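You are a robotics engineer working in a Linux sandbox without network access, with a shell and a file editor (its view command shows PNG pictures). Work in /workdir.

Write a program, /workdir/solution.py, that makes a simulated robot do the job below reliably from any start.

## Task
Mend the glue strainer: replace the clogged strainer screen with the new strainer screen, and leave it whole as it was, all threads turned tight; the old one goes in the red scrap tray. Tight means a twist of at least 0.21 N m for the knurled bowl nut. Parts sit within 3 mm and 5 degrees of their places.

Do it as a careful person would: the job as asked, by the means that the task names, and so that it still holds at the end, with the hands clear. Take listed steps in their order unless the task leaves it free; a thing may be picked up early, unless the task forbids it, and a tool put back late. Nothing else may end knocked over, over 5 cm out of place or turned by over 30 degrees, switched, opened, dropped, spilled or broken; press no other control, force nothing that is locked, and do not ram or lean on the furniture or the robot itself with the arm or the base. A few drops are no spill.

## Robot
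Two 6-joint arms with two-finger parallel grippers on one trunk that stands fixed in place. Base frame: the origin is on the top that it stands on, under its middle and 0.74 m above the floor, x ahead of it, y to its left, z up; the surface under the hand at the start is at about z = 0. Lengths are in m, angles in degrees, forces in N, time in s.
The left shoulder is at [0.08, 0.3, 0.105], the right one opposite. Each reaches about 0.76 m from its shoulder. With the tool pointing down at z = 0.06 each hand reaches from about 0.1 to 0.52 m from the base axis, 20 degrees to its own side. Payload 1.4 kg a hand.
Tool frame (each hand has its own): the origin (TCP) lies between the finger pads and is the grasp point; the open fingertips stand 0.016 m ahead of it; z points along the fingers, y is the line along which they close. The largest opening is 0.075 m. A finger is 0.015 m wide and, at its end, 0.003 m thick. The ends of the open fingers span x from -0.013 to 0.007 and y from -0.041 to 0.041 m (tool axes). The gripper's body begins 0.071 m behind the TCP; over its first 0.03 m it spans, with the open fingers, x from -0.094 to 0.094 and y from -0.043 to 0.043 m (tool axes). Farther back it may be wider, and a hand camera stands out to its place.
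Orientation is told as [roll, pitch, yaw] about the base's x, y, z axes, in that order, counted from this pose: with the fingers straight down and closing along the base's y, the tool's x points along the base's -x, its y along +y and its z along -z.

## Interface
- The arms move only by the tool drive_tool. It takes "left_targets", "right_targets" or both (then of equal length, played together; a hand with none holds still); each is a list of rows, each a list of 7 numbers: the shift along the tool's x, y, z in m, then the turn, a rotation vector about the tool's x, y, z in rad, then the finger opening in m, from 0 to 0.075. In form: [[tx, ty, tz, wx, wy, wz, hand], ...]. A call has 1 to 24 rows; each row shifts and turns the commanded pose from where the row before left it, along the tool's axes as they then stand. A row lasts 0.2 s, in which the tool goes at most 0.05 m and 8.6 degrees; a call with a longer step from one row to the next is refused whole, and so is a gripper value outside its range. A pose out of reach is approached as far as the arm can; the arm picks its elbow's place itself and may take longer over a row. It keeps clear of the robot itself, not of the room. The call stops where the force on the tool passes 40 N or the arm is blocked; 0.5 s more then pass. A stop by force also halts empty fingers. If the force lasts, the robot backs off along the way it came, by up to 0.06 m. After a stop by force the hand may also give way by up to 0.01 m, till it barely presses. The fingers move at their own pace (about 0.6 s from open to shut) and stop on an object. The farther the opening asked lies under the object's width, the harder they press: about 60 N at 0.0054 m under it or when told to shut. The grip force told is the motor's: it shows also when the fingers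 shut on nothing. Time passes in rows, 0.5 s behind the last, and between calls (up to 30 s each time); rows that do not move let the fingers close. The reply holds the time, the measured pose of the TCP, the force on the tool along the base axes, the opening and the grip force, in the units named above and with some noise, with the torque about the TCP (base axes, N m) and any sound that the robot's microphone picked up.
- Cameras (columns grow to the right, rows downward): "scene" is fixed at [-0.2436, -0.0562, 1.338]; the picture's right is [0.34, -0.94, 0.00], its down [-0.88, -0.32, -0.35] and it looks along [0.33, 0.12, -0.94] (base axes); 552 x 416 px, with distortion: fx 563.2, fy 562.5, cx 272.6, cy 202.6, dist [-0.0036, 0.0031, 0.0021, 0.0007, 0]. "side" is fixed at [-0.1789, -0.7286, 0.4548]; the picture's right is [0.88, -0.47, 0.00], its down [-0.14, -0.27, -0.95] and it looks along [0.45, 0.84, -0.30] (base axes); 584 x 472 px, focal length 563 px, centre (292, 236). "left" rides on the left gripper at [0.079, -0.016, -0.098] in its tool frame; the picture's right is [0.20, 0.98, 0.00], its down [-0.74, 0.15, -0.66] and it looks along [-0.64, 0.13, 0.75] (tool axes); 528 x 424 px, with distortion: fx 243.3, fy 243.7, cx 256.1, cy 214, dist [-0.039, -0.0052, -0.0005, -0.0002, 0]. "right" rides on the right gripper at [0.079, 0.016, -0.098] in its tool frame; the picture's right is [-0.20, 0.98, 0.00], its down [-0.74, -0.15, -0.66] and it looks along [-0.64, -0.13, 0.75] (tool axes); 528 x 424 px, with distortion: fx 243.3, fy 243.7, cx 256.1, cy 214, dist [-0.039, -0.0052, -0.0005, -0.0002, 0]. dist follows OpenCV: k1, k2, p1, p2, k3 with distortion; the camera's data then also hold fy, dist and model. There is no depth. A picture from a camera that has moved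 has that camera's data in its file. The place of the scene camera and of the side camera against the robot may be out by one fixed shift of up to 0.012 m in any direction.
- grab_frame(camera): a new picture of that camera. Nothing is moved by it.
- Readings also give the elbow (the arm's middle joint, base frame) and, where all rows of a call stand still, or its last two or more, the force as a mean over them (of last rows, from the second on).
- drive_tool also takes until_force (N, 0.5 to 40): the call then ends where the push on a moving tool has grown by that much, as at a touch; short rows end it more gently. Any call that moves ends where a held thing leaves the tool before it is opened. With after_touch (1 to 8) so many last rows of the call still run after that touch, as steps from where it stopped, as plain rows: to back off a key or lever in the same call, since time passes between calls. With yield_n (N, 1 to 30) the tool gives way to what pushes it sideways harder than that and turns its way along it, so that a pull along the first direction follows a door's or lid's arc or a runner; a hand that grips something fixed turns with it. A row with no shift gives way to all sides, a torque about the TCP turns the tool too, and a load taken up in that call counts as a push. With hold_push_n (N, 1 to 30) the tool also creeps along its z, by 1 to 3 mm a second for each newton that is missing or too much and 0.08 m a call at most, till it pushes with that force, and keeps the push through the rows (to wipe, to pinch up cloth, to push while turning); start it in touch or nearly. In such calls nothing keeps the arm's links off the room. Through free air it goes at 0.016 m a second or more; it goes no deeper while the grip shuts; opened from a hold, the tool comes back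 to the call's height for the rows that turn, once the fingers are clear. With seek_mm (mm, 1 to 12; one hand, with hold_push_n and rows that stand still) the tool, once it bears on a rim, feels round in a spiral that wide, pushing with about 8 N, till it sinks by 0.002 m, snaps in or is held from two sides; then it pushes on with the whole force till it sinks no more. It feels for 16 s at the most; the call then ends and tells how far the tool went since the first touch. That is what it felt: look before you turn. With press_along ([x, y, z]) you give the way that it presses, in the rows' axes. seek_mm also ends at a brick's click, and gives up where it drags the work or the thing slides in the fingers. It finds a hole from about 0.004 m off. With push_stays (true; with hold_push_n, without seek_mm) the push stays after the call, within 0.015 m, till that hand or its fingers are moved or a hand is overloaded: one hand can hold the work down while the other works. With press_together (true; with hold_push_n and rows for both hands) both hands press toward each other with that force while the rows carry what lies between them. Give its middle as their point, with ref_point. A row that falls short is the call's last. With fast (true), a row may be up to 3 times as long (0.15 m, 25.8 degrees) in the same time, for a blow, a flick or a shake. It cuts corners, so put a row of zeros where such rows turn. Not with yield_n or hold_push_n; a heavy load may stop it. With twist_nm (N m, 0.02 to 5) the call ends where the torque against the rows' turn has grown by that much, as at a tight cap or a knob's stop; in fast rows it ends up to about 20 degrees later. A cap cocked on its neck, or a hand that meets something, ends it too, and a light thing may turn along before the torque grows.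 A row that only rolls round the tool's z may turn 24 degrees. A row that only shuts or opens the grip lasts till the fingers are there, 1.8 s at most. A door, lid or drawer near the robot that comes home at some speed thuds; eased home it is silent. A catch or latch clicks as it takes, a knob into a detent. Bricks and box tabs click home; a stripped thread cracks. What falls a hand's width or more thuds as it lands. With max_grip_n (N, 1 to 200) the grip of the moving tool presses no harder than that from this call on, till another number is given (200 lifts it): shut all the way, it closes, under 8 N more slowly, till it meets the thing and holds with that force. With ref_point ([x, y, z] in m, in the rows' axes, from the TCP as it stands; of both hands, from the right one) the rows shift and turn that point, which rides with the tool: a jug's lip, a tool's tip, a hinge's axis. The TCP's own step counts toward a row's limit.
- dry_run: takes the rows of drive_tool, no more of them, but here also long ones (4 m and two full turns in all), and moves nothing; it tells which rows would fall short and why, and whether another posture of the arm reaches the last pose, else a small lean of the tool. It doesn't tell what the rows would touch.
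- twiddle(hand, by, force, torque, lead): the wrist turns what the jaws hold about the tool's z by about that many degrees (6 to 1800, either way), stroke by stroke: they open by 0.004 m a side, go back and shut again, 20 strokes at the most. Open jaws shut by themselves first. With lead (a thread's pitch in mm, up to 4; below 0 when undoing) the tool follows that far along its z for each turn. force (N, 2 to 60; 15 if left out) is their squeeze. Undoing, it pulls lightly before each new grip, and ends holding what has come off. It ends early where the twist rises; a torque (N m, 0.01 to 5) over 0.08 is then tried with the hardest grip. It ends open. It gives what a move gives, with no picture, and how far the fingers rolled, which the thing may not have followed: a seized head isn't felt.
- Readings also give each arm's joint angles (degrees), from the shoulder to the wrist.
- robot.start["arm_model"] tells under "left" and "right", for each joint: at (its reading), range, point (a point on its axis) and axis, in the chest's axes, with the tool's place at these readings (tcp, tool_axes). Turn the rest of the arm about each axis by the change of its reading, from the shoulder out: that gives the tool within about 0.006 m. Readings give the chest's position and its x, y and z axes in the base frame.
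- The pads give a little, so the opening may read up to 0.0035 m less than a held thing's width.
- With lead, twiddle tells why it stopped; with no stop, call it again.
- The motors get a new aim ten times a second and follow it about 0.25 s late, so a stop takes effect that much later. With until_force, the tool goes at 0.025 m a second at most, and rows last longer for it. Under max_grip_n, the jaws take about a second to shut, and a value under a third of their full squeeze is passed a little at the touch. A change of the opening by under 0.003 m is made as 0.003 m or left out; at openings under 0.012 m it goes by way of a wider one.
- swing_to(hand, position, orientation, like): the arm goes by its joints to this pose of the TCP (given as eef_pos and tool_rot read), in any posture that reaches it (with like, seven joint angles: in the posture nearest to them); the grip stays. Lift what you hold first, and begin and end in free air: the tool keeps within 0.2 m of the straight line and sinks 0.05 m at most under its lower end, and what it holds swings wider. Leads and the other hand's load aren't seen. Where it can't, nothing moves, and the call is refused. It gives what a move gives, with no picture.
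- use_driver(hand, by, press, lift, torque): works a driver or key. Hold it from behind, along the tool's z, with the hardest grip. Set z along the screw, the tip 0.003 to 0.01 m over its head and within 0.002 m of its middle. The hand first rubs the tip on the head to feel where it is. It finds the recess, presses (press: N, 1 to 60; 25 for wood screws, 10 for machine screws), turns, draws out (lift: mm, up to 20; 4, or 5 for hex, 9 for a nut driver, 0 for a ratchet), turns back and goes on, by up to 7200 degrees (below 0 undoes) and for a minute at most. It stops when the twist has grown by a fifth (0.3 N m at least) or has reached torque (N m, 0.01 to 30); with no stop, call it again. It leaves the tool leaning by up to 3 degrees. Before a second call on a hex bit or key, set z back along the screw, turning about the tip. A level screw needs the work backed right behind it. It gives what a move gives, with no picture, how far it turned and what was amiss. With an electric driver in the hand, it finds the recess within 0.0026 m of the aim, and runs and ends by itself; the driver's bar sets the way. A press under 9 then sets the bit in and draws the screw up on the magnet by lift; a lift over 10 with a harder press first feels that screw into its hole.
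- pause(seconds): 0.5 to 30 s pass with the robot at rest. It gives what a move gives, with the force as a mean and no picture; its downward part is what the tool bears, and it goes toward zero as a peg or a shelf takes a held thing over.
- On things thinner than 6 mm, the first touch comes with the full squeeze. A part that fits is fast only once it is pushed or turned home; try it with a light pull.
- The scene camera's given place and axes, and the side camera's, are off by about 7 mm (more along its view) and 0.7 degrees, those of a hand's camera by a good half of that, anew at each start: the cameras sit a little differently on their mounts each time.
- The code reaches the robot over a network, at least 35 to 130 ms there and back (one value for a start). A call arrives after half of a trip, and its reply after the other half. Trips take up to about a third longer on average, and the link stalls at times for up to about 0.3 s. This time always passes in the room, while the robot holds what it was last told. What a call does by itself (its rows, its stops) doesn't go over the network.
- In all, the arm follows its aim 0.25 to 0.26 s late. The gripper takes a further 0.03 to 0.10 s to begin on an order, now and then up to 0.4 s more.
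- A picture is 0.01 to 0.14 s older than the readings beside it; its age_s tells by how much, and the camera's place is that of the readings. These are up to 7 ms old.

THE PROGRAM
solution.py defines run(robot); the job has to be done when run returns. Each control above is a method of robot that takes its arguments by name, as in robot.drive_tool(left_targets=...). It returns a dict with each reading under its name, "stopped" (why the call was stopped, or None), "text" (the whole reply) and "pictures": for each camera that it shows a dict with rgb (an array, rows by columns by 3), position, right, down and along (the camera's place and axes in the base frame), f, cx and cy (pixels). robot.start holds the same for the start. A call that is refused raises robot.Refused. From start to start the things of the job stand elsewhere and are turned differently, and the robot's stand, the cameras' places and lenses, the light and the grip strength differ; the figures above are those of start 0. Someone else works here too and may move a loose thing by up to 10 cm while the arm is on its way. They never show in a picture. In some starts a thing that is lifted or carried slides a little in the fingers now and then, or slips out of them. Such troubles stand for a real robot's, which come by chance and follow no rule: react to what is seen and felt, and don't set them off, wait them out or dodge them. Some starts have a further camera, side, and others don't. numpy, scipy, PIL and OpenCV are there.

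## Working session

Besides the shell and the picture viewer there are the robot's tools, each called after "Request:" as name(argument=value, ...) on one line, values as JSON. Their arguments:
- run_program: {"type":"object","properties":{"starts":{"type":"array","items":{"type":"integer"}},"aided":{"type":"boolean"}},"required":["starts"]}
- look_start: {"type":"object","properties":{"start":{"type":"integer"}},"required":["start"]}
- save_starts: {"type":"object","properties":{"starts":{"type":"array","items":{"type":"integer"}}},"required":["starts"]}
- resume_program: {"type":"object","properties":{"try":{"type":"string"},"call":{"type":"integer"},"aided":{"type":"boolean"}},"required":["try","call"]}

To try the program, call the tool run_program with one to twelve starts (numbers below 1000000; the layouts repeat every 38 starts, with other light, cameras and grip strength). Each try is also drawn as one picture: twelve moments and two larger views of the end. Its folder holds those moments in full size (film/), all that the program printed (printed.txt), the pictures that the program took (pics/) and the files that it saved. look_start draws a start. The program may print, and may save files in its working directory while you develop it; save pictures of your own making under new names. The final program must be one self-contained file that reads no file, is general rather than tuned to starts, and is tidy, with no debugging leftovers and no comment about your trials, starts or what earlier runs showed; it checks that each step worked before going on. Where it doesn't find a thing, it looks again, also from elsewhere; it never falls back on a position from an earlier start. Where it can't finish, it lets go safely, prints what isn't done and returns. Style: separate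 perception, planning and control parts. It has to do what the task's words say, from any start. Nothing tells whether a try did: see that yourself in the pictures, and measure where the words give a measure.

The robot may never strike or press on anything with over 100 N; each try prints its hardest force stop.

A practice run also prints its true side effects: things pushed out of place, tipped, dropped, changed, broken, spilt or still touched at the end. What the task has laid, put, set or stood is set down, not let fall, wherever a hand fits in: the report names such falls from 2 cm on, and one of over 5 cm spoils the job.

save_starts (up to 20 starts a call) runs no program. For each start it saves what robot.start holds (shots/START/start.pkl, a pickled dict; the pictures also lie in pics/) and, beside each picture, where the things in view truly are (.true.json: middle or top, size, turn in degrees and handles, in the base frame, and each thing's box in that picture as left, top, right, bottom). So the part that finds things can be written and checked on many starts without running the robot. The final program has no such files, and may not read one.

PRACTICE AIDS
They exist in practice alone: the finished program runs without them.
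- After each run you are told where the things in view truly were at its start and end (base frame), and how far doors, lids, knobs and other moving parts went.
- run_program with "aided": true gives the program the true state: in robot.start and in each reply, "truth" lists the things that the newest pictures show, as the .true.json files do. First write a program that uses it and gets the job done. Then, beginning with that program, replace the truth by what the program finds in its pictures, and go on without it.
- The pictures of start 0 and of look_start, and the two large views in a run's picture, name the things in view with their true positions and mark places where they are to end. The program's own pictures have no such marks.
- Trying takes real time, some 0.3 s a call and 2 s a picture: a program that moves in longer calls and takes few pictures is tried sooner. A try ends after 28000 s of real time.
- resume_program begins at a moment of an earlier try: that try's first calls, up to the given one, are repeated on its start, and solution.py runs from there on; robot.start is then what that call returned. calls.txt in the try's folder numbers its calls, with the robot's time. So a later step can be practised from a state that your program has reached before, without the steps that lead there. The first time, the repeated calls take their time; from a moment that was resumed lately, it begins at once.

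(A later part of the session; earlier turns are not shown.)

```bash
cd /workdir && wc -l src/*.py && cat src/00_head.py src/10_geometry.py src/20_vision.py
```

```text
    29 src/00_head.py
   328 src/10_geometry.py
   272 src/20_vision.py
   200 src/21_things.py
   133 src/22_model.py
   234 src/23_finding.py
   265 src/30_planning.py
   176 src/40_control.py
   717 src/50_task.py
  2354 total
"""Replace the clogged screen of the glue strainer and close the strainer again.

The file has five parts: geometry (poses, arms, the things of the job), perception
(finding those things in pictures), planning (grips and free paths), control (moving
one arm) and the task, which uses the others step by step.
Lengths are in m and angles in rad. A pose is a 4 x 4 matrix in the base frame.
"""
import copy
from contextlib import suppress
from dataclasses import dataclass, replace
from functools import partial

import cv2
import numpy as np
from scipy import ndimage
from scipy.optimize import least_squares
from scipy.sparse.csgraph import dijkstra
from scipy.spatial.transform import Rotation

MM = 0.001
DEG = np.pi / 180
UP = np.array([0.0, 0.0, 1.0])
SIDES = ("left", "right")


class Trouble(Exception):
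    """A step did not work out."""


# ======================================================================================
# Geometry
# ======================================================================================

FINGERS_DOWN = np.diag([-1.0, 1.0, -1.0])


def unit(v):
    return v / np.maximum(np.linalg.norm(v, axis=-1, keepdims=True), 1e-12)


def wrap(angle):
    return (angle + np.pi) % (2 * np.pi) - np.pi


def turn(vector):
    """Rotation matrices of rotation vectors."""
    vector = np.array(vector, float)
    matrices = Rotation.from_rotvec(vector.reshape(-1, 3)).as_matrix()
    return matrices.reshape(vector.shape + (3,))


def turn_vector(matrix):
    """Rotation vectors of rotation matrices."""
    vectors = Rotation.from_matrix(matrix.reshape(-1, 3, 3)).as_rotvec()
    return vectors.reshape(matrix.shape[:-1])


def pose(place=(0, 0, 0), axes=np.eye(3)):
    place, axes = np.asarray(place, float), np.asarray(axes, float)
    result = np.zeros(np.broadcast_shapes(place.shape[:-1], axes.shape[:-2]) + (4, 4))
    result[..., :3, :3], result[..., :3, 3], result[..., 3, 3] = axes, place, 1
    return result


def level_pose(x, y, yaw=0.0, z=0.0):
    """Poses of things that stand upright."""
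    x, y, yaw, z = np.broadcast_arrays(x, y, yaw, z)
    return pose(np.stack([x, y, z], -1), turn(yaw[..., None] * UP))


def place_of(frame):
    return frame[..., :3, 3]


def yaw_of(frame):
    return np.arctan2(frame[..., 1, 0], frame[..., 0, 0])


def apart(frame, other):
    """The level distance between two poses."""
    return np.linalg.norm(frame[:2, 3] - other[:2, 3])


def inverse(frame):
    back = np.swapaxes(frame[..., :3, :3], -1, -2)
    return pose(-(back @ frame[..., :3, 3:])[..., 0], back)


def carry(frame, points):
    """Points (..., n, 3) given in a frame, expressed in that frame's parent."""
    return points @ np.swapaxes(frame[..., :3, :3], -1, -2) + frame[..., None, :3, 3]


def nudge(frame, step):
    """A pose shifted by step[:3] and turned about its origin by step[3:], in parent axes."""
    step = np.asarray(step, float)
    return pose(place_of(frame) + step[..., :3], turn(step[..., 3:]) @ frame[..., :3, :3])


def step_between(start, end):
    """The nudge that takes start to end."""
    change = end[..., :3, :3] @ np.swapaxes(start[..., :3, :3], -1, -2)
    return np.concatenate([place_of(end) - place_of(start), turn_vector(change)], -1)


def raised(frame, height):
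    return pose(place_of(frame) + np.multiply.outer(height, UP), frame[..., :3, :3])


def squared_up(axes):
    """The rotation matrix nearest to three rounded axes, given as rows."""
    u, _, vt = np.linalg.svd(np.transpose(axes))
    return u @ vt


@dataclass
class Solid:
    """A box, or a cylinder along its z, grown all round by `pad`."""
    frame: np.ndarray
    half: tuple
    round: bool = False
    pad: float = 0.0

    def moved(self, frame):
        return Solid(frame @ self.frame, self.half, self.round, self.pad)

    def distance(self, points):
        local = np.abs((points - place_of(self.frame)) @ self.frame[:3, :3])
        if self.round:
            local = np.stack([np.hypot(local[..., 0], local[..., 1]), local[..., 2]], -1)
        beyond = local - (self.half[1:] if self.round else self.half)
        outside = np.sqrt((np.maximum(beyond, 0) ** 2).sum(-1))
        return outside + np.minimum(beyond.max(-1), 0) - self.pad

    def corners(self):
        """Points whose convex hull is about the solid."""
        x, y, z = np.add(self.half, self.pad)
        if self.round:
            rim = [(x * np.cos(a), x * np.sin(a)) for a in np.arange(24) * np.pi / 12]
        else:
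            rim = [(x, y), (-x, y), (-x, -y), (x, -y)]
        return carry(self.frame, np.array([(*xy, h) for xy in rim for h in (-z, z)]))


def box(half_x, half_y, bottom, top, x=0.0, y=0.0):
    return Solid(pose((x, y, (bottom + top) / 2)), (half_x, half_y, (top - bottom) / 2))


def drum(radius, bottom, top, x=0.0, y=0.0):
    return Solid(pose((x, y, (bottom + top) / 2)), (radius, radius, (top - bottom) / 2), True)


def capsule(start, end, radius):
    span = np.subtract(end, start)
    axes = Rotation.align_vectors([unit(span)], [UP])[0].as_matrix()
    return Solid(pose(np.add(start, end) / 2, axes), (0, 0, np.linalg.norm(span) / 2), True, radius)


class Chain:
    """The six joints of an arm as its motors know them."""
    JOINTS = [0, 1, 3, 4, 5, 6]

    def __init__(self, start, side):
        model, chest = start["arm_model"][side], np.array(start["chest position"])
        self.zero = np.array(model["at"])[self.JOINTS] * DEG
        self.low, self.high = np.array(model["range"])[self.JOINTS].T * DEG
        self.points = np.array(model["point"])[self.JOINTS] + chest
        self.axes = unit(np.array(model["axis"])[self.JOINTS])
        self.cross = np.cross(np.eye(3), self.axes[:, None])
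        self.tool = pose(model["tcp"] + chest, squared_up(model["tool_axes"]))
        self.base = self.points[0, :2]

    def moved(self, frame):
        other = copy.copy(self)
        other.points, other.axes = carry(frame, self.points), self.axes @ frame[:3, :3].T
        other.cross = np.cross(np.eye(3), other.axes[:, None])
        other.tool, other.base = frame @ self.tool, other.points[0, :2]
        return other

    def links(self, q):
        """How each link has moved from the model's posture: (..., 6, 4, 4)."""
        angle = (q - self.zero)[..., None, None]
        axes = np.eye(3) + np.sin(angle) * self.cross + (1 - np.cos(angle)) * (self.cross @ self.cross)
        moves = pose(self.points - (axes @ self.points[..., None])[..., 0], axes)
        for i in range(1, 6):
            moves[..., i, :, :] = moves[..., i - 1, :, :] @ moves[..., i, :, :]
        return moves

    def forward(self, q):
        return self.links(q)[..., 5, :, :] @ self.tool

    def skeleton(self, q):
        """The tool's pose and a point and the direction of each joint's axis."""
        moves = self.links(q)
        points = carry(moves, self.points[:, None])[..., 0, :]
        axes = (moves[..., :3, :3] @ self.axes[..., None])[..., 0]
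        return moves[..., 5, :, :] @ self.tool, points, axes

    def bearing(self, place):
        """The direction in which a place lies from this arm's foot."""
        return np.arctan2(place[..., 1] - self.base[1], place[..., 0] - self.base[0])

    def solve(self, goal, seed=None):
        """Joint angles for tool poses, with the elbow up; NaN where there are none."""
        q = np.zeros(goal.shape[:-2] + (6,))
        if seed is None:
            q[...] = np.array([0, 10, 100, 60, 90, 0]) * DEG
            q[..., 0] = self.bearing(place_of(goal)) * self.axes[0, 2]
        else:
            q[...] = seed
        for _ in range(20):
            tool, points, axes = self.skeleton(q)
            miss = step_between(tool, goal) * [1, 1, 1, 0.2, 0.2, 0.2]
            if np.abs(miss).max() < 1e-6:
                break
            rates = np.concatenate([np.cross(axes, place_of(tool)[..., None, :] - points), 0.2 * axes], -1)
            normal = rates @ np.swapaxes(rates, -1, -2) + 1e-5 * np.eye(6)
            change = np.linalg.solve(normal, rates @ miss[..., None])[..., 0]
            q += change / np.maximum(1, np.abs(change).max(-1, keepdims=True) / 0.5)
        q[np.abs(miss).max(-1) > 1e-4] = np.nan
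        return q

    def levers(self, q):
        """The lever with which the hand's weight turns each joint."""
        tool, points, axes = self.skeleton(q)
        middle = carry(tool, np.array([[-0.044, 0, -0.12]]))
        return (axes * np.cross(middle - points, -UP)).sum(-1)


@dataclass(eq=False)
class Thing:
    """Something that stands on the top. Its frame lies in its underside."""
    name: str
    body: list          # solids in that frame


STANDING, LYING, FLIPPED = 0.0, np.pi / 2, np.pi       # tilts of a part about its frame's y


@dataclass(eq=False)
class Part:
    """A round part of the strainer. Its frame is level and lies under its middle, however it is tilted."""
    name: str
    radius: float
    height: float
    hole: float         # radius of the hole in its top
    hub: float          # height of a narrower lower end
    seat: float         # height of its underside in the whole strainer
    entry: float        # height of its underside from which on it has to be well centred
    reach: float        # height above its underside down to which the fingertips go
    tint: str           # how it stands out, see TINTS
    squeeze: float      # grip force, N
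    pitch: float        # the hand's lean that suits it best
    one_way: bool       # whether its two ends differ
    tilt: float = STANDING

    def lies(self):
        return abs(self.tilt) == LYING

    def top(self):
        return 2 * self.radius if self.lies() else self.height

    def tilted(self, tilt):
        return replace(self, tilt=tilt)

    def shape(self):
        """Where its underside and its axis are in its frame."""
        axes = turn([0, self.tilt, 0])
        return pose(self.top() / 2 * UP - self.height / 2 * axes[:, 2], axes)

    @property
    def body(self):
        return [drum(self.radius, 0, self.height).moved(self.shape())]


def strainer_parts():
    """The parts on the stud from the bottom up, and the new screen."""
    def part(name, sizes, tint, squeeze, pitch, one_way=False):
        return Part(name, *np.array(sizes) * MM, tint, squeeze, pitch * DEG, one_way)

    stack = [part("clogged screen", (17.4, 62, 13.4, 0, 42, 50, 34), "brass", 25, 20),
             part("retainer", (18.4, 11, 4.8, 0, 104, 144, 1.5), "blue", 35, 10),
             part("bowl", (27.6, 82, 4.8, 0, 42, 66, 50), "glassy", 25, 25, one_way=True),
             part("collar", (12.35, 9, 4.8, 0, 124, 144, 1.5), "red", 35, 10),
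             part("nut", (15.9, 18, 4.1, 5, 133, 144, 3), "brass", 60, 10, one_way=True)]
    return stack, part("new screen", (17.4, 62, 13.4, 0, 42, 50, 34), "any", 25, 20)


HUB_RADIUS = 8.3 * MM
BOWL_WALL, BOWL_TOP = 2.5 * MM, 6 * MM
STUD_RADIUS, STUD_TOP = 4 * MM, 143.4 * MM
THREAD_PITCH, THREAD_TURNS = 1.25 * MM, 6
STUD = drum(STUD_RADIUS, 0.042, STUD_TOP)
STRAINER = Thing("strainer", [box(0.045, 0.060, 0, 0.009), box(0.034, 0.036, 0, 0.042),
                              box(0.010, 0.073, 0.014, 0.034), drum(0.0315, 0.042, 0.049), STUD])

TRAY_HALF, TRAY_FLOOR, TRAY_HEIGHT = (0.065, 0.055), 0.004, 0.030
TRAY = Thing("scrap tray", [wall for side in (-1, 1) for wall in (
    box(2 * MM, TRAY_HALF[1], 0, TRAY_HEIGHT, x=side * (TRAY_HALF[0] - 2 * MM)),
    box(TRAY_HALF[0], 2 * MM, 0, TRAY_HEIGHT, y=side * (TRAY_HALF[1] - 2 * MM)))])

# The leaflet's frame lies in the middle of its front edge, x pointing to its back.
LEAFLET_HALF_WIDTH, LEAFLET_LENGTH = 0.21, 0.306
LEAFLET_BOARD = pose(axes=turn([0, 30 * DEG, 0]))
LEAFLET = Thing("leaflet", [box(0.004, LEAFLET_HALF_WIDTH, 0, LEAFLET_LENGTH, x=0.004).moved(LEAFLET_BOARD),
                            box(0.097, LEAFLET_HALF_WIDTH, 0, 0.006, x=0.097),
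                            box(0.020, 0.175, 0, 0.19, x=0.13)])

MAST = [drum(0.051, 0, 0.05), drum(0.046, 0, 0.075), drum(0.036, 0, 0.11, x=-0.004),
        capsule((-0.015, 0, 0.11), (-0.165, 0, 0.55), 0.022)]

FINGER_TIP = 16 * MM
FULL_OPENING = 0.075


def hand_spheres(side, opening):
    """Rows of (x, y, z, radius) in the tool frame that cover the gripper and its camera."""
    spheres = []
    for z, back, radius in [(14, -5, 2), (8, -8, 2.5), (0, -15, 3), (-10, -24, 4), (-22, -35, 6),
                            (-36, -50, 9), (-52, -80, 12)]:
        front = 8 - radius
        for x in np.linspace(back, front, int((front - back) / (2 * radius + 6)) + 2):
            spheres += [(x, s * (opening / MM / 2 + radius), z, radius) for s in (-1, 1)]
    spheres += [(x, y, -90, 21) for x in (-74, -44, -13) for y in (-26, 0, 26)]
    spheres += [(-44, 0, z, 35) for z in (-125, -160, -195)] + [(-80, 0, -122, 22)]
    spheres += [(x, 0, -133 + x / 5, 9) for x in (0, 16, 32, 48, 64)]
    spheres += [(84, -16 if side == "left" else 16, -109, 19)]
    return np.array(spheres) * MM


def part_spheres(part, in_hand):
    """Rows of (x, y, z, radius) in the tool frame that cover a held part."""
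    size = min(part.height / 2, part.radius / 2)
    heights = np.linspace(size, part.height - size, int(part.height / size / 2))
    centres = [((part.radius - size) * np.cos(a), (part.radius - size) * np.sin(a), z)
               for a in np.arange(8) * np.pi / 4 for z in heights]
    return np.c_[carry(in_hand @ part.shape(), np.array(centres)), np.full(len(centres), size)]


def foot_plate(chain):
    return box(0.038, 0.102, 0, 0.008, *chain.base)


def arm_capsules(chain, q, whole=True):
    """An arm as an obstacle; without `whole`, just what its own hand can run into."""
    tool, points, _ = chain.skeleton(q)
    solids = [capsule([*chain.base, 0], points[0], 0.045), capsule(points[0], points[1], 0.045),
              capsule(points[1], points[2], 0.04)]
    if whole:
        hand = carry(tool, np.array([(-44, 0, -195), (-44, 0, -70), (-20, -45, -55), (-20, 45, -55),
                                     (0, -38, 5), (0, 38, 5), (0, 0, -130), (84, 0, -109)]) * MM)
        solids += [capsule(points[2], points[3], 0.07), capsule(points[3], points[4], 0.055),
                   capsule(hand[0], hand[1], 0.06), capsule(hand[2], hand[4], 0.03),
                   capsule(hand[3], hand[5], 0.03), capsule(hand[6], hand[7], 0.035)]
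    return solids


# ======================================================================================
# Perception
# ======================================================================================

# A tint is a direction in log(red, green, blue) in which a thing stands out.
TINTS = {"blue": (-1, 0, 1), "not blue": (1, 0, -1), "red": (1, -1, 0), "brass": (0.6, 0.6, -0.9),
         "dark": (-0.4, -0.4, -0.4), "light": (0.4, 0.4, 0.4), "glassy": (-7, 3.5, 3.5), "any": (0, 0, 0)}


def ramp(value, low, high):
    return np.clip((value - low) / (high - low), 0, 1)


def blocked(eye, points, solids, grow=0.0):
    """Whether a solid lies between the eye and each point."""
    hidden = np.zeros(points.shape[:-1], bool)
    for solid in solids:
        half = np.add(solid.half, solid.pad + grow)
        start = (eye - place_of(solid.frame)) @ solid.frame[:3, :3]
        span = (points - eye) @ solid.frame[:3, :3]
        span = np.where(np.abs(span) < 1e-9, 1e-9, span)
        ends = (-half - start) / span, (half - start) / span
        enter, leave = np.minimum(*ends).max(-1), np.maximum(*ends).min(-1)
        if solid.round:
            square = (span[..., :2] ** 2).sum(-1)
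            middle = -(span[..., :2] @ start[:2]) / square
            width = middle ** 2 - (start[:2] @ start[:2] - half[0] ** 2) / square
            width = np.sign(width) * np.sqrt(np.abs(width))
            enter, leave = np.maximum(enter, middle - width), np.minimum(leave, middle + width)
        hidden |= (enter < leave) & (enter > 0) & (enter < 1)
    return hidden


class View:
    """A picture, the camera that took it, and maps of its colours and edges."""

    def __init__(self, picture):
        self.given = pose(picture["position"], squared_up([picture[k] for k in ("right", "down", "along")]))
        self.frame = self.given
        self.focal = np.array([picture["f"], picture.get("fy", picture["f"])])
        self.centre = np.array([picture["cx"], picture["cy"]])
        self.dist = picture.get("dist", np.zeros(5))
        self.rgb = cv2.GaussianBlur(np.asarray(picture["rgb"], np.float32), (0, 0), 0.5)
        self.size = np.array(self.rgb.shape[1::-1])
        self.open = np.ones(self.rgb.shape[:2], np.uint8)      # 0 where the hand itself shows
        self.maps = {}
        self.height_doubt = 0.0     # how far the camera's height over the top may be off
        self.robot = []             # solids: the robot as it stood

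    def eye(self):
        return place_of(self.frame)

    def pixels(self, points):
        """Where points show; far outside the picture if they lie behind or beside the camera."""
        local = (points - self.eye()) @ self.frame[:3, :3]
        depth = np.maximum(local[..., 2], 1e-6)
        x, y = local[..., 0] / depth, local[..., 1] / depth
        k1, k2, p1, p2, k3 = self.dist
        r2 = np.minimum(x * x + y * y, 3.0)
        gain = 1 + r2 * (k1 + r2 * (k2 + r2 * k3))
        bent = [x * (gain + 2 * p1 * y) + p2 * r2, y * (gain + 2 * p2 * x) + p1 * r2]
        return np.clip(np.stack(bent, -1) * self.focal + self.centre, -1e4, 1e4)

    def at(self, image, pixels):
        """The values of a map at pixels; 0 outside it and on the hand."""
        column, row = np.moveaxis(np.rint(pixels).astype(int), -1, 0)
        inside = (column > 0) & (column < self.size[0] - 1) & (row > 0) & (row < self.size[1] - 1)
        column, row = column * inside, row * inside
        return image[row, column] * (inside & (self.open[row, column] > 0))

    def shows(self, points):
        return self.at(self.open, self.pixels(points)) > 0

    def leave_out(self, corners):
        hull = cv2.convexHull(np.rint(self.pixels(corners)).astype(np.int32))
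        cv2.fillConvexPoly(self.open, hull, 0)
        cv2.polylines(self.open, [hull], True, 0, 4)

    def colours_at(self, pixels):
        pixels = pixels.astype(np.float32)
        return cv2.remap(self.rgb, pixels[..., 0], pixels[..., 1], cv2.INTER_LINEAR,
                         borderMode=cv2.BORDER_REPLICATE)

    def map(self, name):
        """How much each pixel has a colour, or how light it is; the bare top counts as grey."""
        if name not in self.maps:
            logs = np.log(self.rgb + 8)
            top = self.pixels(np.mgrid[-0.04:0.3:0.01, -0.45:0.45:0.01, 0:1].reshape(3, -1).T)
            top = top[self.at(self.open, top) > 0]
            grey = np.log(self.colours_at(top[None])[0] + 8) if len(top) > 100 else logs.reshape(-1, 3)
            level = logs.mean(-1) - np.median(grey.mean(1))
            red, green, blue = np.moveaxis(logs - np.median(grey - grey.mean(1, keepdims=True), 0), -1, 0)
            self.maps.update(red=ramp(red - green, 0.4, 0.7), blue=ramp(blue - red, 0.2, 0.5),
                             brass=ramp(green - blue, 0.2, 0.5) * ramp(red - green, -0.05, 0.05),
                             coloured=ramp(np.ptp([red, green, blue], axis=0), 0.2, 0.45),
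                             level=level,
                             glassy=cv2.GaussianBlur((green + blue) / 2 - red, (0, 0), 1.2))
        return self.maps[name]

    def edges(self, blur):
        """Complex map: the strength of edges, from 0 to 1, at twice the angle of their normal."""
        if blur not in self.maps:
            logs = cv2.GaussianBlur(np.log(self.rgb + 20), (0, 0), 0.7)
            dx, dy = (cv2.Sobel(logs, -1, *order, scale=1 / 8) for order in ((1, 0), (0, 1)))
            xx, yy, xy = (cv2.GaussianBlur(m.mean(-1), (0, 0), blur) for m in (dx * dx, dy * dy, dx * dy))
            self.maps[blur] = (xx - yy + 2j * xy) / (xx + yy + 0.015 ** 2 / blur)
        return self.maps[blur]


@dataclass
class Outline:
    """Points on the edges of a thing, as seen from one or many eyes."""
    points: np.ndarray      # (..., n, 3)
    along: np.ndarray       # the edge's direction
    inward: np.ndarray      # toward the side that has the tint
    tint: np.ndarray
    weight: np.ndarray      # (..., n, 1); 0 where the edge is not to be seen

    @staticmethod
    def of(points, along, inward, tint, weight=1.0):
        *vectors, weight = np.broadcast_arrays(points, along, inward, np.array(TINTS[tint], float),
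                                               np.asarray(weight, float)[..., None])
        return Outline(*vectors, weight[..., :1])

    @staticmethod
    def join(pieces):
        lead = np.broadcast_shapes(*(piece.points.shape[:-2] for piece in pieces))
        return Outline(*(np.concatenate([np.broadcast_to(a, lead + a.shape[-2:]) for a in arrays], -2)
                         for arrays in zip(*(vars(piece).values() for piece in pieces))))

    def moved(self, frame):
        axes = np.swapaxes(frame[..., :3, :3], -1, -2)
        return Outline(carry(frame, self.points), self.along @ axes, self.inward @ axes, self.tint, self.weight)

    def part(self, chosen):
        return Outline(*(values[chosen] for values in vars(self).values()))

    def behind(self, solids, eye, grow=1.5 * MM):
        """The outline without what the solids hide."""
        seen = ~blocked(eye, self.points, solids, grow)
        return Outline(self.points, self.along, self.inward, self.tint, self.weight * seen[..., None])


def segment(start, end, inward, count, tint, weight=1.0):
    start, end = np.asarray(start, float)[..., None, :], np.asarray(end, float)[..., None, :]
    points = start + (end - start) * ((np.arange(count)[:, None] + 1) / (count + 1))
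    return Outline.of(points, unit(end - start), np.asarray(inward, float)[..., None, :], tint,
                      np.asarray(weight)[..., None])


def arc(radius, height, middle, half, count, tint, weight=1.0):
    """Part of a level circle about the z axis, reaching `half` to either side of the angle `middle`."""
    angles = np.asarray(middle)[..., None] + np.multiply.outer(half, (2 * np.arange(count) + 1) / count - 1)
    outward = np.stack([np.cos(angles), np.sin(angles), 0 * angles], -1)
    return Outline.of(radius * outward + height * UP, np.cross(UP, outward), -outward, tint,
                      np.asarray(weight)[..., None])


def facing(eye, radius):
    """The direction of the eye from the z axis, and half the angle of a cylinder that it sees."""
    away = np.maximum(np.hypot(eye[..., 0], eye[..., 1]), radius)
    return np.arctan2(eye[..., 1], eye[..., 0]), np.arccos(radius / away)


def flanks(eye, radius, bottom, top, count, tint):
    """The two lines that bound an upright cylinder."""
    middle, half = facing(eye, radius)
    lines = []
    for angle in (middle - half, middle + half):
        outward = np.stack([np.cos(angle), np.sin(angle), 0 * angle], -1)
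        foot = radius * outward
        lines.append(segment(foot + bottom * UP, foot + top * UP, -outward, count, tint, half > 0.3))
    return Outline.join(lines)


def drum_outline(eye, radius, bottom, top, count, tint):
    """The silhouette of a cylinder along z."""
    middle, half = facing(eye, radius)
    pieces = [flanks(eye, radius, bottom, top, int(count * (top - bottom) / radius / 7) + 1, tint)]
    for level, shows in ((top, eye[..., 2] > top), (bottom, eye[..., 2] < bottom)):
        if shows.any():
            pieces.append(arc(radius, level, middle + np.pi, np.pi - half, count, tint, shows))
        if not shows.all():
            pieces.append(arc(radius, level, middle, half, count * 2 // 3, tint, ~shows & (half > 0.3)))
    return Outline.join(pieces)


def box_outline(eye, half_x, half_y, bottom, top, count, tint):
    """The silhouette of a level box from above, without its upright edges."""
    pieces = []
    for x, y in ((1, 0), (0, 1), (-1, 0), (0, -1)):
        outward = np.array([x, y, 0.0])
        middle, side = outward * [half_x, half_y, 0], np.array([-y * half_x, x * half_y, 0])
        middle = middle + np.where((eye - middle) @ outward > 0, bottom, top)[..., None] * UP
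        pieces.append(segment(middle - side, middle + side, -outward, count, tint))
    return Outline.join(pieces)


def likeness(view, outline, blur):
    """From about 0 to 1, how well the picture's edges run along outlines (..., n)."""
    pixels = view.pixels(outline.points)
    along = view.pixels(outline.points + 0.2 * MM * outline.along) - pixels
    along = along[..., 0] + 1j * along[..., 1]
    agreement = -(view.at(view.edges(blur), pixels) * np.conj(along) ** 2).real / (np.abs(along) ** 2 + 1e-12)
    weight = outline.weight[..., 0]
    return (agreement * weight).sum(-1) / np.maximum(weight.sum(-1), 1)


def trace(view, outline, reach):
    """Look across an outline, `reach` pixels either way, for the edges it stands for.

    Returns the pixels found, the normals there, their weights, and which points were in sight.
    """
    pixels = view.pixels(outline.points)
    along = unit(view.pixels(outline.points + 0.1 * MM * outline.along) - pixels)
    normals = np.stack([-along[:, 1], along[:, 0]], 1)
    inward = view.pixels(outline.points + 0.1 * MM * outline.inward) - pixels
    normals *= np.where((normals * inward).sum(1) < 0, -1, 1)[:, None]
    shifts = np.arange(-reach - 1.5, reach + 1.6, 0.25)
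    across = pixels[:, None] + shifts[:, None] * normals[:, None]
    colours = np.mean([view.colours_at(across + shift * along[:, None]) for shift in (-1, 0, 1)], 0)
    strength = np.linalg.norm(colours[:, 9:-3] - colours[:, 3:-9], axis=-1)
    logs = np.log(colours + 8)
    tinted = ((logs[:, 12:] - logs[:, :-12]) * outline.tint[:, None]).sum(-1)
    strength = np.where(outline.tint.any(1)[:, None], (strength + 8) * ramp(tinted, 0, 0.2), strength)
    shifts = shifts[6:-6]
    peaks = strength == ndimage.maximum_filter1d(strength, 5, axis=1)
    peaks[:, [0, -1]] = False
    merit = peaks * np.sqrt(strength) * np.exp(-(shifts / reach) ** 2)
    best = merit.argmax(1)
    in_sight = (view.at(view.open, pixels) > 0) & (outline.weight[:, 0] > 0)
    found = ramp((strength * peaks)[np.arange(len(best)), best], 4, 12) * in_sight
    return pixels + shifts[best, None] * normals, normals, found * outline.weight[:, 0], in_sight


@dataclass
class Fit:
    """A thing's pose as fitted to the edges in one picture."""
    frame: np.ndarray
    rates: np.ndarray       # |rates @ nudge - misses| is how badly a nudged pose fits the edges alone
    misses: np.ndarray
    in_sight: float         # share of the outline that could be seen
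    matched: float          # share of that which lies on an edge


EDGE_NOISE = 0.7    # pixels


def fit_outline(view, outline_from, start, spread, reaches, hiders=()):
    """Move a thing from `start` till its outline lies on the picture's edges.

    outline_from(eye) gives the outline in the thing's own frame; `spread` holds the
    standard deviations, or the covariance, of the nudge that may be needed.
    """
    stiffness = np.linalg.inv(np.diag(np.square(spread)) if np.ndim(spread) == 1 else spread)
    step, probes = np.zeros(6), np.vstack([np.zeros(6), 1e-6 * np.eye(6)])
    for reach in reaches:
        frame = nudge(start, step)
        outline = outline_from(carry(inverse(frame), view.eye()[None])[0])
        found, normals, weight, in_sight = trace(view, outline.moved(frame).behind(hiders, view.eye()), reach)
        for _ in range(4):
            frame = nudge(start, step)
            off = ((found - view.pixels(carry(nudge(frame, probes), outline.points))) * normals).sum(-1)
            trust = np.sqrt(weight / (1 + (off[0] / max(reach / 4, 0.5)) ** 2)) / max(reach / 4, EDGE_NOISE)
            rates, misses = (off[0] - off[1:]).T / 1e-6 * trust[:, None], off[0] * trust
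            step += np.linalg.solve(rates.T @ rates + stiffness, rates.T @ misses - stiffness @ step)
    basis, rates = np.linalg.qr(rates)
    on_edge = (weight > 0.3 * outline.weight[:, 0]) & (np.abs(off[0]) < 1)
    return Fit(frame, rates, basis.T @ misses, in_sight.sum() / max((outline.weight > 0).sum(), 1),
               on_edge.sum() / max(in_sight.sum(), 1))
```

```bash
cd /workdir && cat src/21_things.py src/22_model.py
```

```text
# ---- what the things look like

@dataclass
class Looks:
    """How to know a thing in a picture."""
    outline: object         # gives the Outline for an eye in the thing's frame
    colour: object          # tells for a view and poses how well the colours agree, up to about 1
    middle: np.ndarray      # a point that has to be in sight


def eyes_in(frames, view):
    return carry(inverse(frames), view.eye()[None])[..., 0, :]


def spots(*rows):
    """A colour test from rows of (colour, points that have it, weight). Points out of sight count little."""
    def test(view, frames):
        total = 0
        for colour, points, weight in rows:
            pixels = view.pixels(carry(frames, points))
            in_sight = np.maximum(view.at(view.open, pixels).mean(-1), 0.5)
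            total = total + weight * view.at(view.map(colour), pixels).mean(-1) / in_sight
        return total
    return test


def ring(radius, height, count=8):
    return arc(radius, height, 0.0, np.pi, count, "any").points


def frame_of_points(half_x, half_y, height):
    """Points round a level rectangle."""
    return box_outline(UP, half_x, half_y, height, height, 5, "any").points


def part_outline(part, eye, count=36):
    """A part's silhouette, the rim and the hole of the end that shows, and what is seen through the bowl."""
    shape, radius = part.shape(), part.radius
    eye = carry(inverse(shape), eye[..., None, :])[..., 0, :]
    (middle, half), above, below = facing(eye, radius), eye[..., 2] > part.height, eye[..., 2] < 0
    pieces = [drum_outline(eye, radius, part.hub, part.height, count, part.tint)]
    for rim, end, shows in ((part.height, part.height, above), (part.hub, 0, below)):
        if shows.any():
            pieces.append(arc(radius, rim, middle, half, count // 2, "any", 0.5 * shows * (half > 0.3)))
        if shows.any() and part.tint != "glassy":
            pieces.append(arc(part.hole, end, middle, np.pi, int(count * part.hole / radius) + 2,
                              "any" if part.tint in ("red", "blue") else "dark", shows))
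    if part.hub and below.any():
        pieces.append(arc(HUB_RADIUS, 0, middle, np.pi, count // 4, "any", 0.5 * below))
    if part.tint == "glassy":
        pieces += [arc(radius - BOWL_WALL, 0, middle, np.pi, count, "any", 0.5),
                   arc(radius, part.height - BOWL_TOP, middle, half, count // 2, "any", 0.5 * (half > 0.3))]
    return Outline.join(pieces).moved(shape)


def part_colour(part, view, frames):
    """How well the colours just inside and outside a part's silhouette suit it."""
    frames = frames @ part.shape()
    eyes = eyes_in(frames, view)
    rim = drum_outline(eyes, part.radius, part.hub, part.height, 12, "any")
    centre = view.pixels(carry(frames, np.outer([part.hub + part.height], UP) / 2))
    spokes = view.pixels(carry(frames, rim.points)) - centre
    inner, outer = centre + 0.75 * spokes, centre + 1.3 * spokes
    weight = rim.weight[..., 0] * view.at(view.open, inner)

    def at(colour, pixels):
        return view.at(view.map(colour), pixels)

    def mean(values):
        return (values * weight).sum(-1) / np.maximum(weight.sum(-1), 0.6 * rim.weight.sum((-2, -1)))

    if part.tint == "glassy":
        step = np.clip((at("glassy", inner) - at("glassy", outer)) / 0.025, -1, 1) * view.at(view.open, outer)
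        return mean(step - 2 * at("coloured", inner))
    tinted = -mean(at("coloured", inner)) if part.tint == "any" else mean(at(part.tint, inner) - 0.7 * at(part.tint, outer))
    if part.tint in ("red", "blue"):
        return tinted
    end = np.multiply.outer(part.height * (eyes[..., 2] > 0), UP)[..., None, :]
    hole, wall = (at("level", view.pixels(carry(frames, ring(radius, 0) + end))).mean(-1)
                  for radius in (part.hole / 2, part.hole + 2 * MM))
    dark_hole = ramp(wall - hole, 0.1, 0.9) * (np.abs(eyes[..., 2] - part.height / 2) > part.height / 2)
    return tinted + 0.7 * dark_hole if part.tint == "any" else 0.75 * tinted + 0.35 * dark_hole


def part_looks(part):
    return Looks(partial(part_outline, part), partial(part_colour, part), part.top() * UP)


def foot_outline(eye):
    """The strainer's blue plate, the block on it and the two brass fittings."""
    pieces = [box_outline(eye, 44 * MM, 58.3 * MM, 0, 8.4 * MM, 24, "blue"),
              box_outline(eye, 33.6 * MM, 35.9 * MM, 8.4 * MM, 39.9 * MM, 12, "not blue")]
    radius, end = 6.2 * MM, 69.2 * MM
    for side in (-1, 1):
        frame = pose(24.2 * MM * UP, turn([-side * np.pi / 2, 0, 0]))
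        local = carry(inverse(frame), eye[..., None, :])[..., 0, :]
        rim = facing(local, radius)[0] + np.pi * (local[..., 2] > end)
        pieces += [flanks(local, radius, 48 * MM, end, 6, "brass").moved(frame),
                   arc(radius, end, rim, 1.0, 4, "brass").moved(frame)]
    return pieces


def strainer_outline(eye, stack):
    """The strainer with the given parts on its stud."""
    plate, block, *fittings = foot_outline(eye)
    _, body, pipes, *above = STRAINER.body
    above += [part.body[0].moved(pose(part.seat * UP)) for part in stack]
    pieces = [plate.behind([body, pipes] + above, eye), block.behind([pipes] + above, eye)]
    pieces += [piece.behind([body] + above, eye) for piece in fittings]
    for x, y in ((1, 1), (1, -1), (-1, 1), (-1, -1)):
        at = np.array([x * 34.9, y * 49.9, 0]) * MM
        bolt = drum_outline(eye - at, 4.3 * MM, 8.4 * MM, 10 * MM, 6, "not blue").moved(pose(at))
        pieces.append(bolt.behind([body, pipes] + above, eye))
    names, far = [part.name for part in stack], facing(eye, STUD_RADIUS)[0] + np.pi
    if "nut" in names:
        nut = stack[-1]
        pieces.append(part_outline(nut, eye - nut.seat * UP).moved(pose(nut.seat * UP)))
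    else:
        foot = max([0.056] + [part.seat + part.height + 0.003 for part in stack])
        if foot < 0.120:
            pieces.append(flanks(eye, 3.6 * MM, foot, 0.124, int((0.124 - foot) / 0.004), "any"))
        pieces += [flanks(eye, 3.85 * MM, max(foot, 0.130), 0.143, 6, "any"),
                   arc(2.6 * MM, STUD_TOP, far, 1.0, 6, "any")]
    if "bowl" not in names:
        pieces.append(arc(28.5 * MM, 47.4 * MM, far, 1.3, 16, "dark", 0.5).behind(above[1:], eye))
    return Outline.join(pieces)


def strainer_looks():
    """The whole strainer from afar."""
    def outline(eye):
        return Outline.join(foot_outline(eye)[:1] + [drum_outline(eye, 16 * MM, 0.138, 0.151, 18, "brass")])

    fittings = np.array([(0, y, 0.028) for y in (-0.064, -0.052, 0.052, 0.064)])
    return Looks(outline, spots(("blue", frame_of_points(0.040, 0.053, 0.008), 1.5),
                                ("blue", frame_of_points(0.056, 0.070, 0), -1), ("brass", fittings, 0.5),
                                ("brass", ring(0.010, 0.151), 0.5), ("coloured", ring(0.022, 0.060), -0.3)),
                 0.04 * UP)


def tray_looks():
    half_x, half_y = TRAY_HALF
    inside = np.vstack([frame_of_points(half_x - 0.005, half_y - 0.005, TRAY_HEIGHT),
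                        frame_of_points(half_x / 2, half_y / 2, TRAY_HEIGHT / 2)])
    return Looks(lambda eye: box_outline(eye, half_x, half_y, 0, TRAY_HEIGHT, 12, "red"),
                 spots(("red", inside, 1), ("red", frame_of_points(half_x + 0.018, half_y + 0.018, 0.015), -1)),
                 TRAY_HEIGHT * UP)


def leaflet_looks():
    """The board's edges and the coloured drawings on it."""
    def on_board(*places):
        spread = [(0, y + dy, z + dz) for y, z in places for dy, dz in ((-8, 0), (8, 0), (0, -5), (0, 5))]
        return carry(LEAFLET_BOARD, np.array(spread) * MM)

    corners = np.array([(0, y * LEAFLET_HALF_WIDTH, z * LEAFLET_LENGTH) for y, z in ((1, 0), (-1, 0), (-1, 1), (1, 1))])
    edges = Outline.join([segment(a, b, unit(corners.mean(0) - (a + b) / 2), 20, "light")
                          for a, b in zip(corners, np.roll(corners, 1, 0))]).moved(LEAFLET_BOARD)
    blue = on_board((-53, 214), (-88, 263), (-128, 90), (-189, 90), (-128, 49), (-189, 49), (-60, 28), (140, 158))
    blank = on_board(*[(y, z) for y in (190, 85, -10, -115) for z in (60, 225)], (-100, 290), (-170, 290))
    colour = spots(("blue", blue, 1), ("red", on_board((150, 78), (116, 127)), 0.5),
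                   ("brass", on_board((49, 78), (13, 128)), 0.5), ("coloured", blank, -0.3))
    return Looks(lambda eye: edges, colour, LEAFLET_BOARD[:3, 2] * LEAFLET_LENGTH / 3)


def looks_of(thing):
    if isinstance(thing, Part):
        return part_looks(thing)
    return {STRAINER: strainer_looks, TRAY: tray_looks, LEAFLET: leaflet_looks}[thing]()


def robot_feet_outline(eye, chains):
    """The plates on which the arms stand, and the foot of the mast."""
    plates = [box_outline(eye - [*chain.base, 0], 0.035, 0.100, 0, 0.002, 24, "dark").moved(pose((*chain.base, 0)))
              for chain in chains]
    return Outline.join(plates + [drum_outline(eye, 0.05, 0, 0.045, 30, "any")])


# The outlines of the right hand's fingers as its camera sees them, each from the outer edge of
# its root over the tip to the inner edge, in mm from the finger's face. The left hand mirrors them.
FINGER_EDGES = {-1: [(5.0, -23.8, -63.7), (7.7, -20.9, -49.9), (7.5, -6.1, -14.0), (7.3, -1.7, 13.0),
                     (4.8, -0.5, 15.8), (-6.3, 0.0, 14.5), (-53.8, -2.9, -36.3)],
                1: [(6.0, 24.4, -61.7), (6.2, 24.4, -53.8), (6.9, 6.5, -12.7), (7.5, 1.5, 12.9),
                    (4.7, -0.1, 16.1), (-8.3, -0.7, 12.7), (-61.3, 2.8, -46.5)]}


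def finger_corners(side, opening):
    mirror = [1, -1 if side == "left" else 1, 1]
    return [(np.array(edge) * MM + [0, sign * opening / 2, 0]) * mirror for sign, edge in FINGER_EDGES.items()]


def fingers_outline(side, opening):
    pieces = []
    for corners in finger_corners(side, opening):
        middle = corners[[1, 2, 5, 6]].mean(0)
        pieces += [segment(a, b, unit(middle - (a + b) / 2), count, "dark")
                   for a, b, count in zip(corners, corners[1:], (3, 12, 8, 2, 3, 14))]
    return Outline.join(pieces)


# ---- where an arm truly is

class ArmModel:
    """How an arm truly stands, and where its camera sits, given what its motors read.

    The unknowns are fitted to pictures of the arm's own fingers and of the strainer: the joints'
    offsets and their sag under load, nudges of the camera's mount and of the arm's foot, and the
    strainer's turn.
    """
    OFFSET, SAG, MOUNT, FOOT, YAW = slice(0, 6), slice(6, 12), slice(12, 18), slice(18, 24), 24
    SPREAD = np.r_[[2 * DEG] * 6, [0.001, 0.04, 0.05, 0.07, 0.15, 0.001], [4 * MM] * 3, [0.4 * DEG] * 3,
                   [3 * MM, 3 * MM, 3 * MM, 0.4 * DEG, 0.7 * DEG, 0.1 * DEG], 0.7 * DEG]
    UNEXPLAINED = np.array([0.4 * MM] * 3 + [0.15 * DEG] * 3)

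    def __init__(self, start, side):
        self.side, self.chain = side, Chain(start, side)
        self.mount = inverse(self.chain.tool) @ View(start["pictures"][side]).given
        self.values, self.covariance = 0 * self.SPREAD, np.diag(self.SPREAD ** 2)
        self.anchor = np.eye(4)     # the strainer as first found
        self.sightings = []
        self.body = self.chain      # the chain where it truly stands

    def strainer(self, values):
        return self.anchor @ level_pose(0.0, 0.0, values[..., self.YAW])

    def foot(self, values):
        foot = pose((*self.chain.base, 0))
        return nudge(foot, values[..., self.FOOT]) @ inverse(foot)

    def error(self, q, values):
        return values[..., self.OFFSET] + values[..., self.SAG] * self.chain.levers(q)

    def true_joints(self, read):
        return read + self.error(read, self.values)

    def read_joints(self, q):
        return q - self.error(q - self.error(q, self.values), self.values)

    def true_mount(self, values=None):
        return nudge(self.mount, (self.values if values is None else values)[..., self.MOUNT])

    def camera(self, read):
        return self.body.forward(self.true_joints(read)) @ self.true_mount()

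    def predict(self, read, values):
        """The camera's pose from the strainer at these readings, or from the tool if there are none."""
        if read is None:
            return self.true_mount(values)
        tool = self.foot(values) @ self.chain.forward(read + self.error(read, values))
        return inverse(self.strainer(values)) @ tool @ self.true_mount(values)

    def shift(self, read, frame, believed, values):
        """The nudge from a fitted frame to where the unknowns put the thing, for a camera at `believed`."""
        return step_between(frame, believed @ inverse(self.predict(read, values)))

    def trials(self):
        return self.values + 1e-6 * np.eye(len(self.values) + 1, len(self.values), -1)

    def doubt(self, read, frame, believed):
        """The covariance of the pose in which the strainer, or the tool, will show."""
        shifts = self.shift(read, frame, believed, self.trials())
        rates = (shifts[1:] - shifts[0]).T / 1e-6
        return rates @ self.covariance @ rates.T + np.diag(2 * self.UNEXPLAINED) ** 2

    def note(self, read, fit, believed):
        """Learn from a fit of the strainer, or of the fingers if `read` is None."""
        loose = fit.rates * self.UNEXPLAINED * (0.3 if read is None else 1)
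        soften = np.linalg.inv(np.linalg.cholesky(np.eye(6) + loose @ loose.T))
        self.sightings.append((read, fit.frame, believed, soften @ fit.rates, soften @ fit.misses))
        for _ in range(2):
            trials = self.trials()
            rows = [trials / self.SPREAD]
            for *sighting, rates, misses in self.sightings:
                off = self.shift(*sighting, trials) @ rates.T - misses
                rows.append(off / np.sqrt(1 + off[0] @ off[0] / 25))
            off = np.hstack(rows)
            rates = (off[1:] - off[0]).T / 1e-6
            self.covariance = np.linalg.inv(rates.T @ rates)
            self.values = self.values - self.covariance @ rates.T @ off[0]
        self.correct()

    def correct(self, motion=np.eye(4)):
        """Let the arm stand where the unknowns say, moved by what a picture has shown to be left."""
        self.body = self.chain.moved(motion @ self.foot(self.values))


def learn_fingers(model, view, opening):
    """Fit the camera's mount to where a picture shows the fingers."""
    outline, start = fingers_outline(model.side, opening), np.eye(4)
    view.frame = model.true_mount()
    if not model.sightings:
        shifts = pose(np.mgrid[-15:16:1.5, -15:16:1.5, -15:16:1.5].reshape(3, -1).T * MM)
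        start = shifts[likeness(view, outline.moved(shifts), 1.5).argmax()]
    fit = fit_outline(view, lambda _: outline, start, model.doubt(None, start, view.frame), (4, 3, 2))
    if fit.matched > 0.55:
        model.note(None, fit, view.frame)


def search_strainer(view, expected, stack):
    """Fit the strainer where the camera may be centimetres and degrees off: first its foot, then its lean."""
    outline = strainer_outline(carry(inverse(expected), view.eye()[None])[0], stack)
    low, high = (outline.part((outline.weight[:, 0] > 0) & ((outline.points[:, 2] > 0.06) == up))
                 for up in (False, True))
    steps = np.mgrid[-33:34:3, -33:34:3, -24:25:8, 0:1, 0:1, -8:9:4].reshape(6, -1).T * np.repeat([MM, DEG], 3)
    leans = np.mgrid[0:1, 0:1, 0:1, -9:9.1:0.75, -9:9.1:0.75, 0:1].reshape(6, -1).T * DEG
    feet, fits = nudge(expected, steps), []
    merit = np.concatenate([likeness(view, low.moved(some), 1.5) for some in np.array_split(feet, 8)])
    for foot in feet[np.argsort(-merit)[:6]]:
        frames = nudge(foot, leans)
        start = frames[likeness(view, high.moved(frames), 1.5).argmax()]
        fits.append(fit_outline(view, lambda eye: strainer_outline(eye, stack), start,
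                                [0.01, 0.01, 0.015, 0.04, 0.04, 0.06], (5, 4, 3, 2)))
    return max(fits, key=lambda fit: fit.matched * fit.in_sight)


def learn_strainer(model, view, read, stack):
    """Improve the model from a hand's picture of the strainer. Returns whether the picture showed it."""
    model.correct()
    view.frame, expected = model.camera(read), model.strainer(model.values)
    doubt = model.doubt(read, expected, view.frame)
    fit = fit_outline(view, lambda eye: strainer_outline(eye, stack), expected, doubt, (6, 4, 3, 2))
    if np.trace(doubt[:3, :3]) > (3 * MM) ** 2:
        fit = max(fit, search_strainer(view, expected, stack), key=lambda fit: fit.matched * fit.in_sight)
    LOG('strainer', fit=fit, expected=expected)
    if fit.matched < 0.58 or fit.in_sight < 0.4:
        return False
    model.note(read, fit, view.frame)
    seen_from = model.strainer(model.values) @ inverse(fit.frame) @ view.frame
    model.correct(seen_from @ inverse(model.camera(read)))
    view.frame = seen_from
    return True
```

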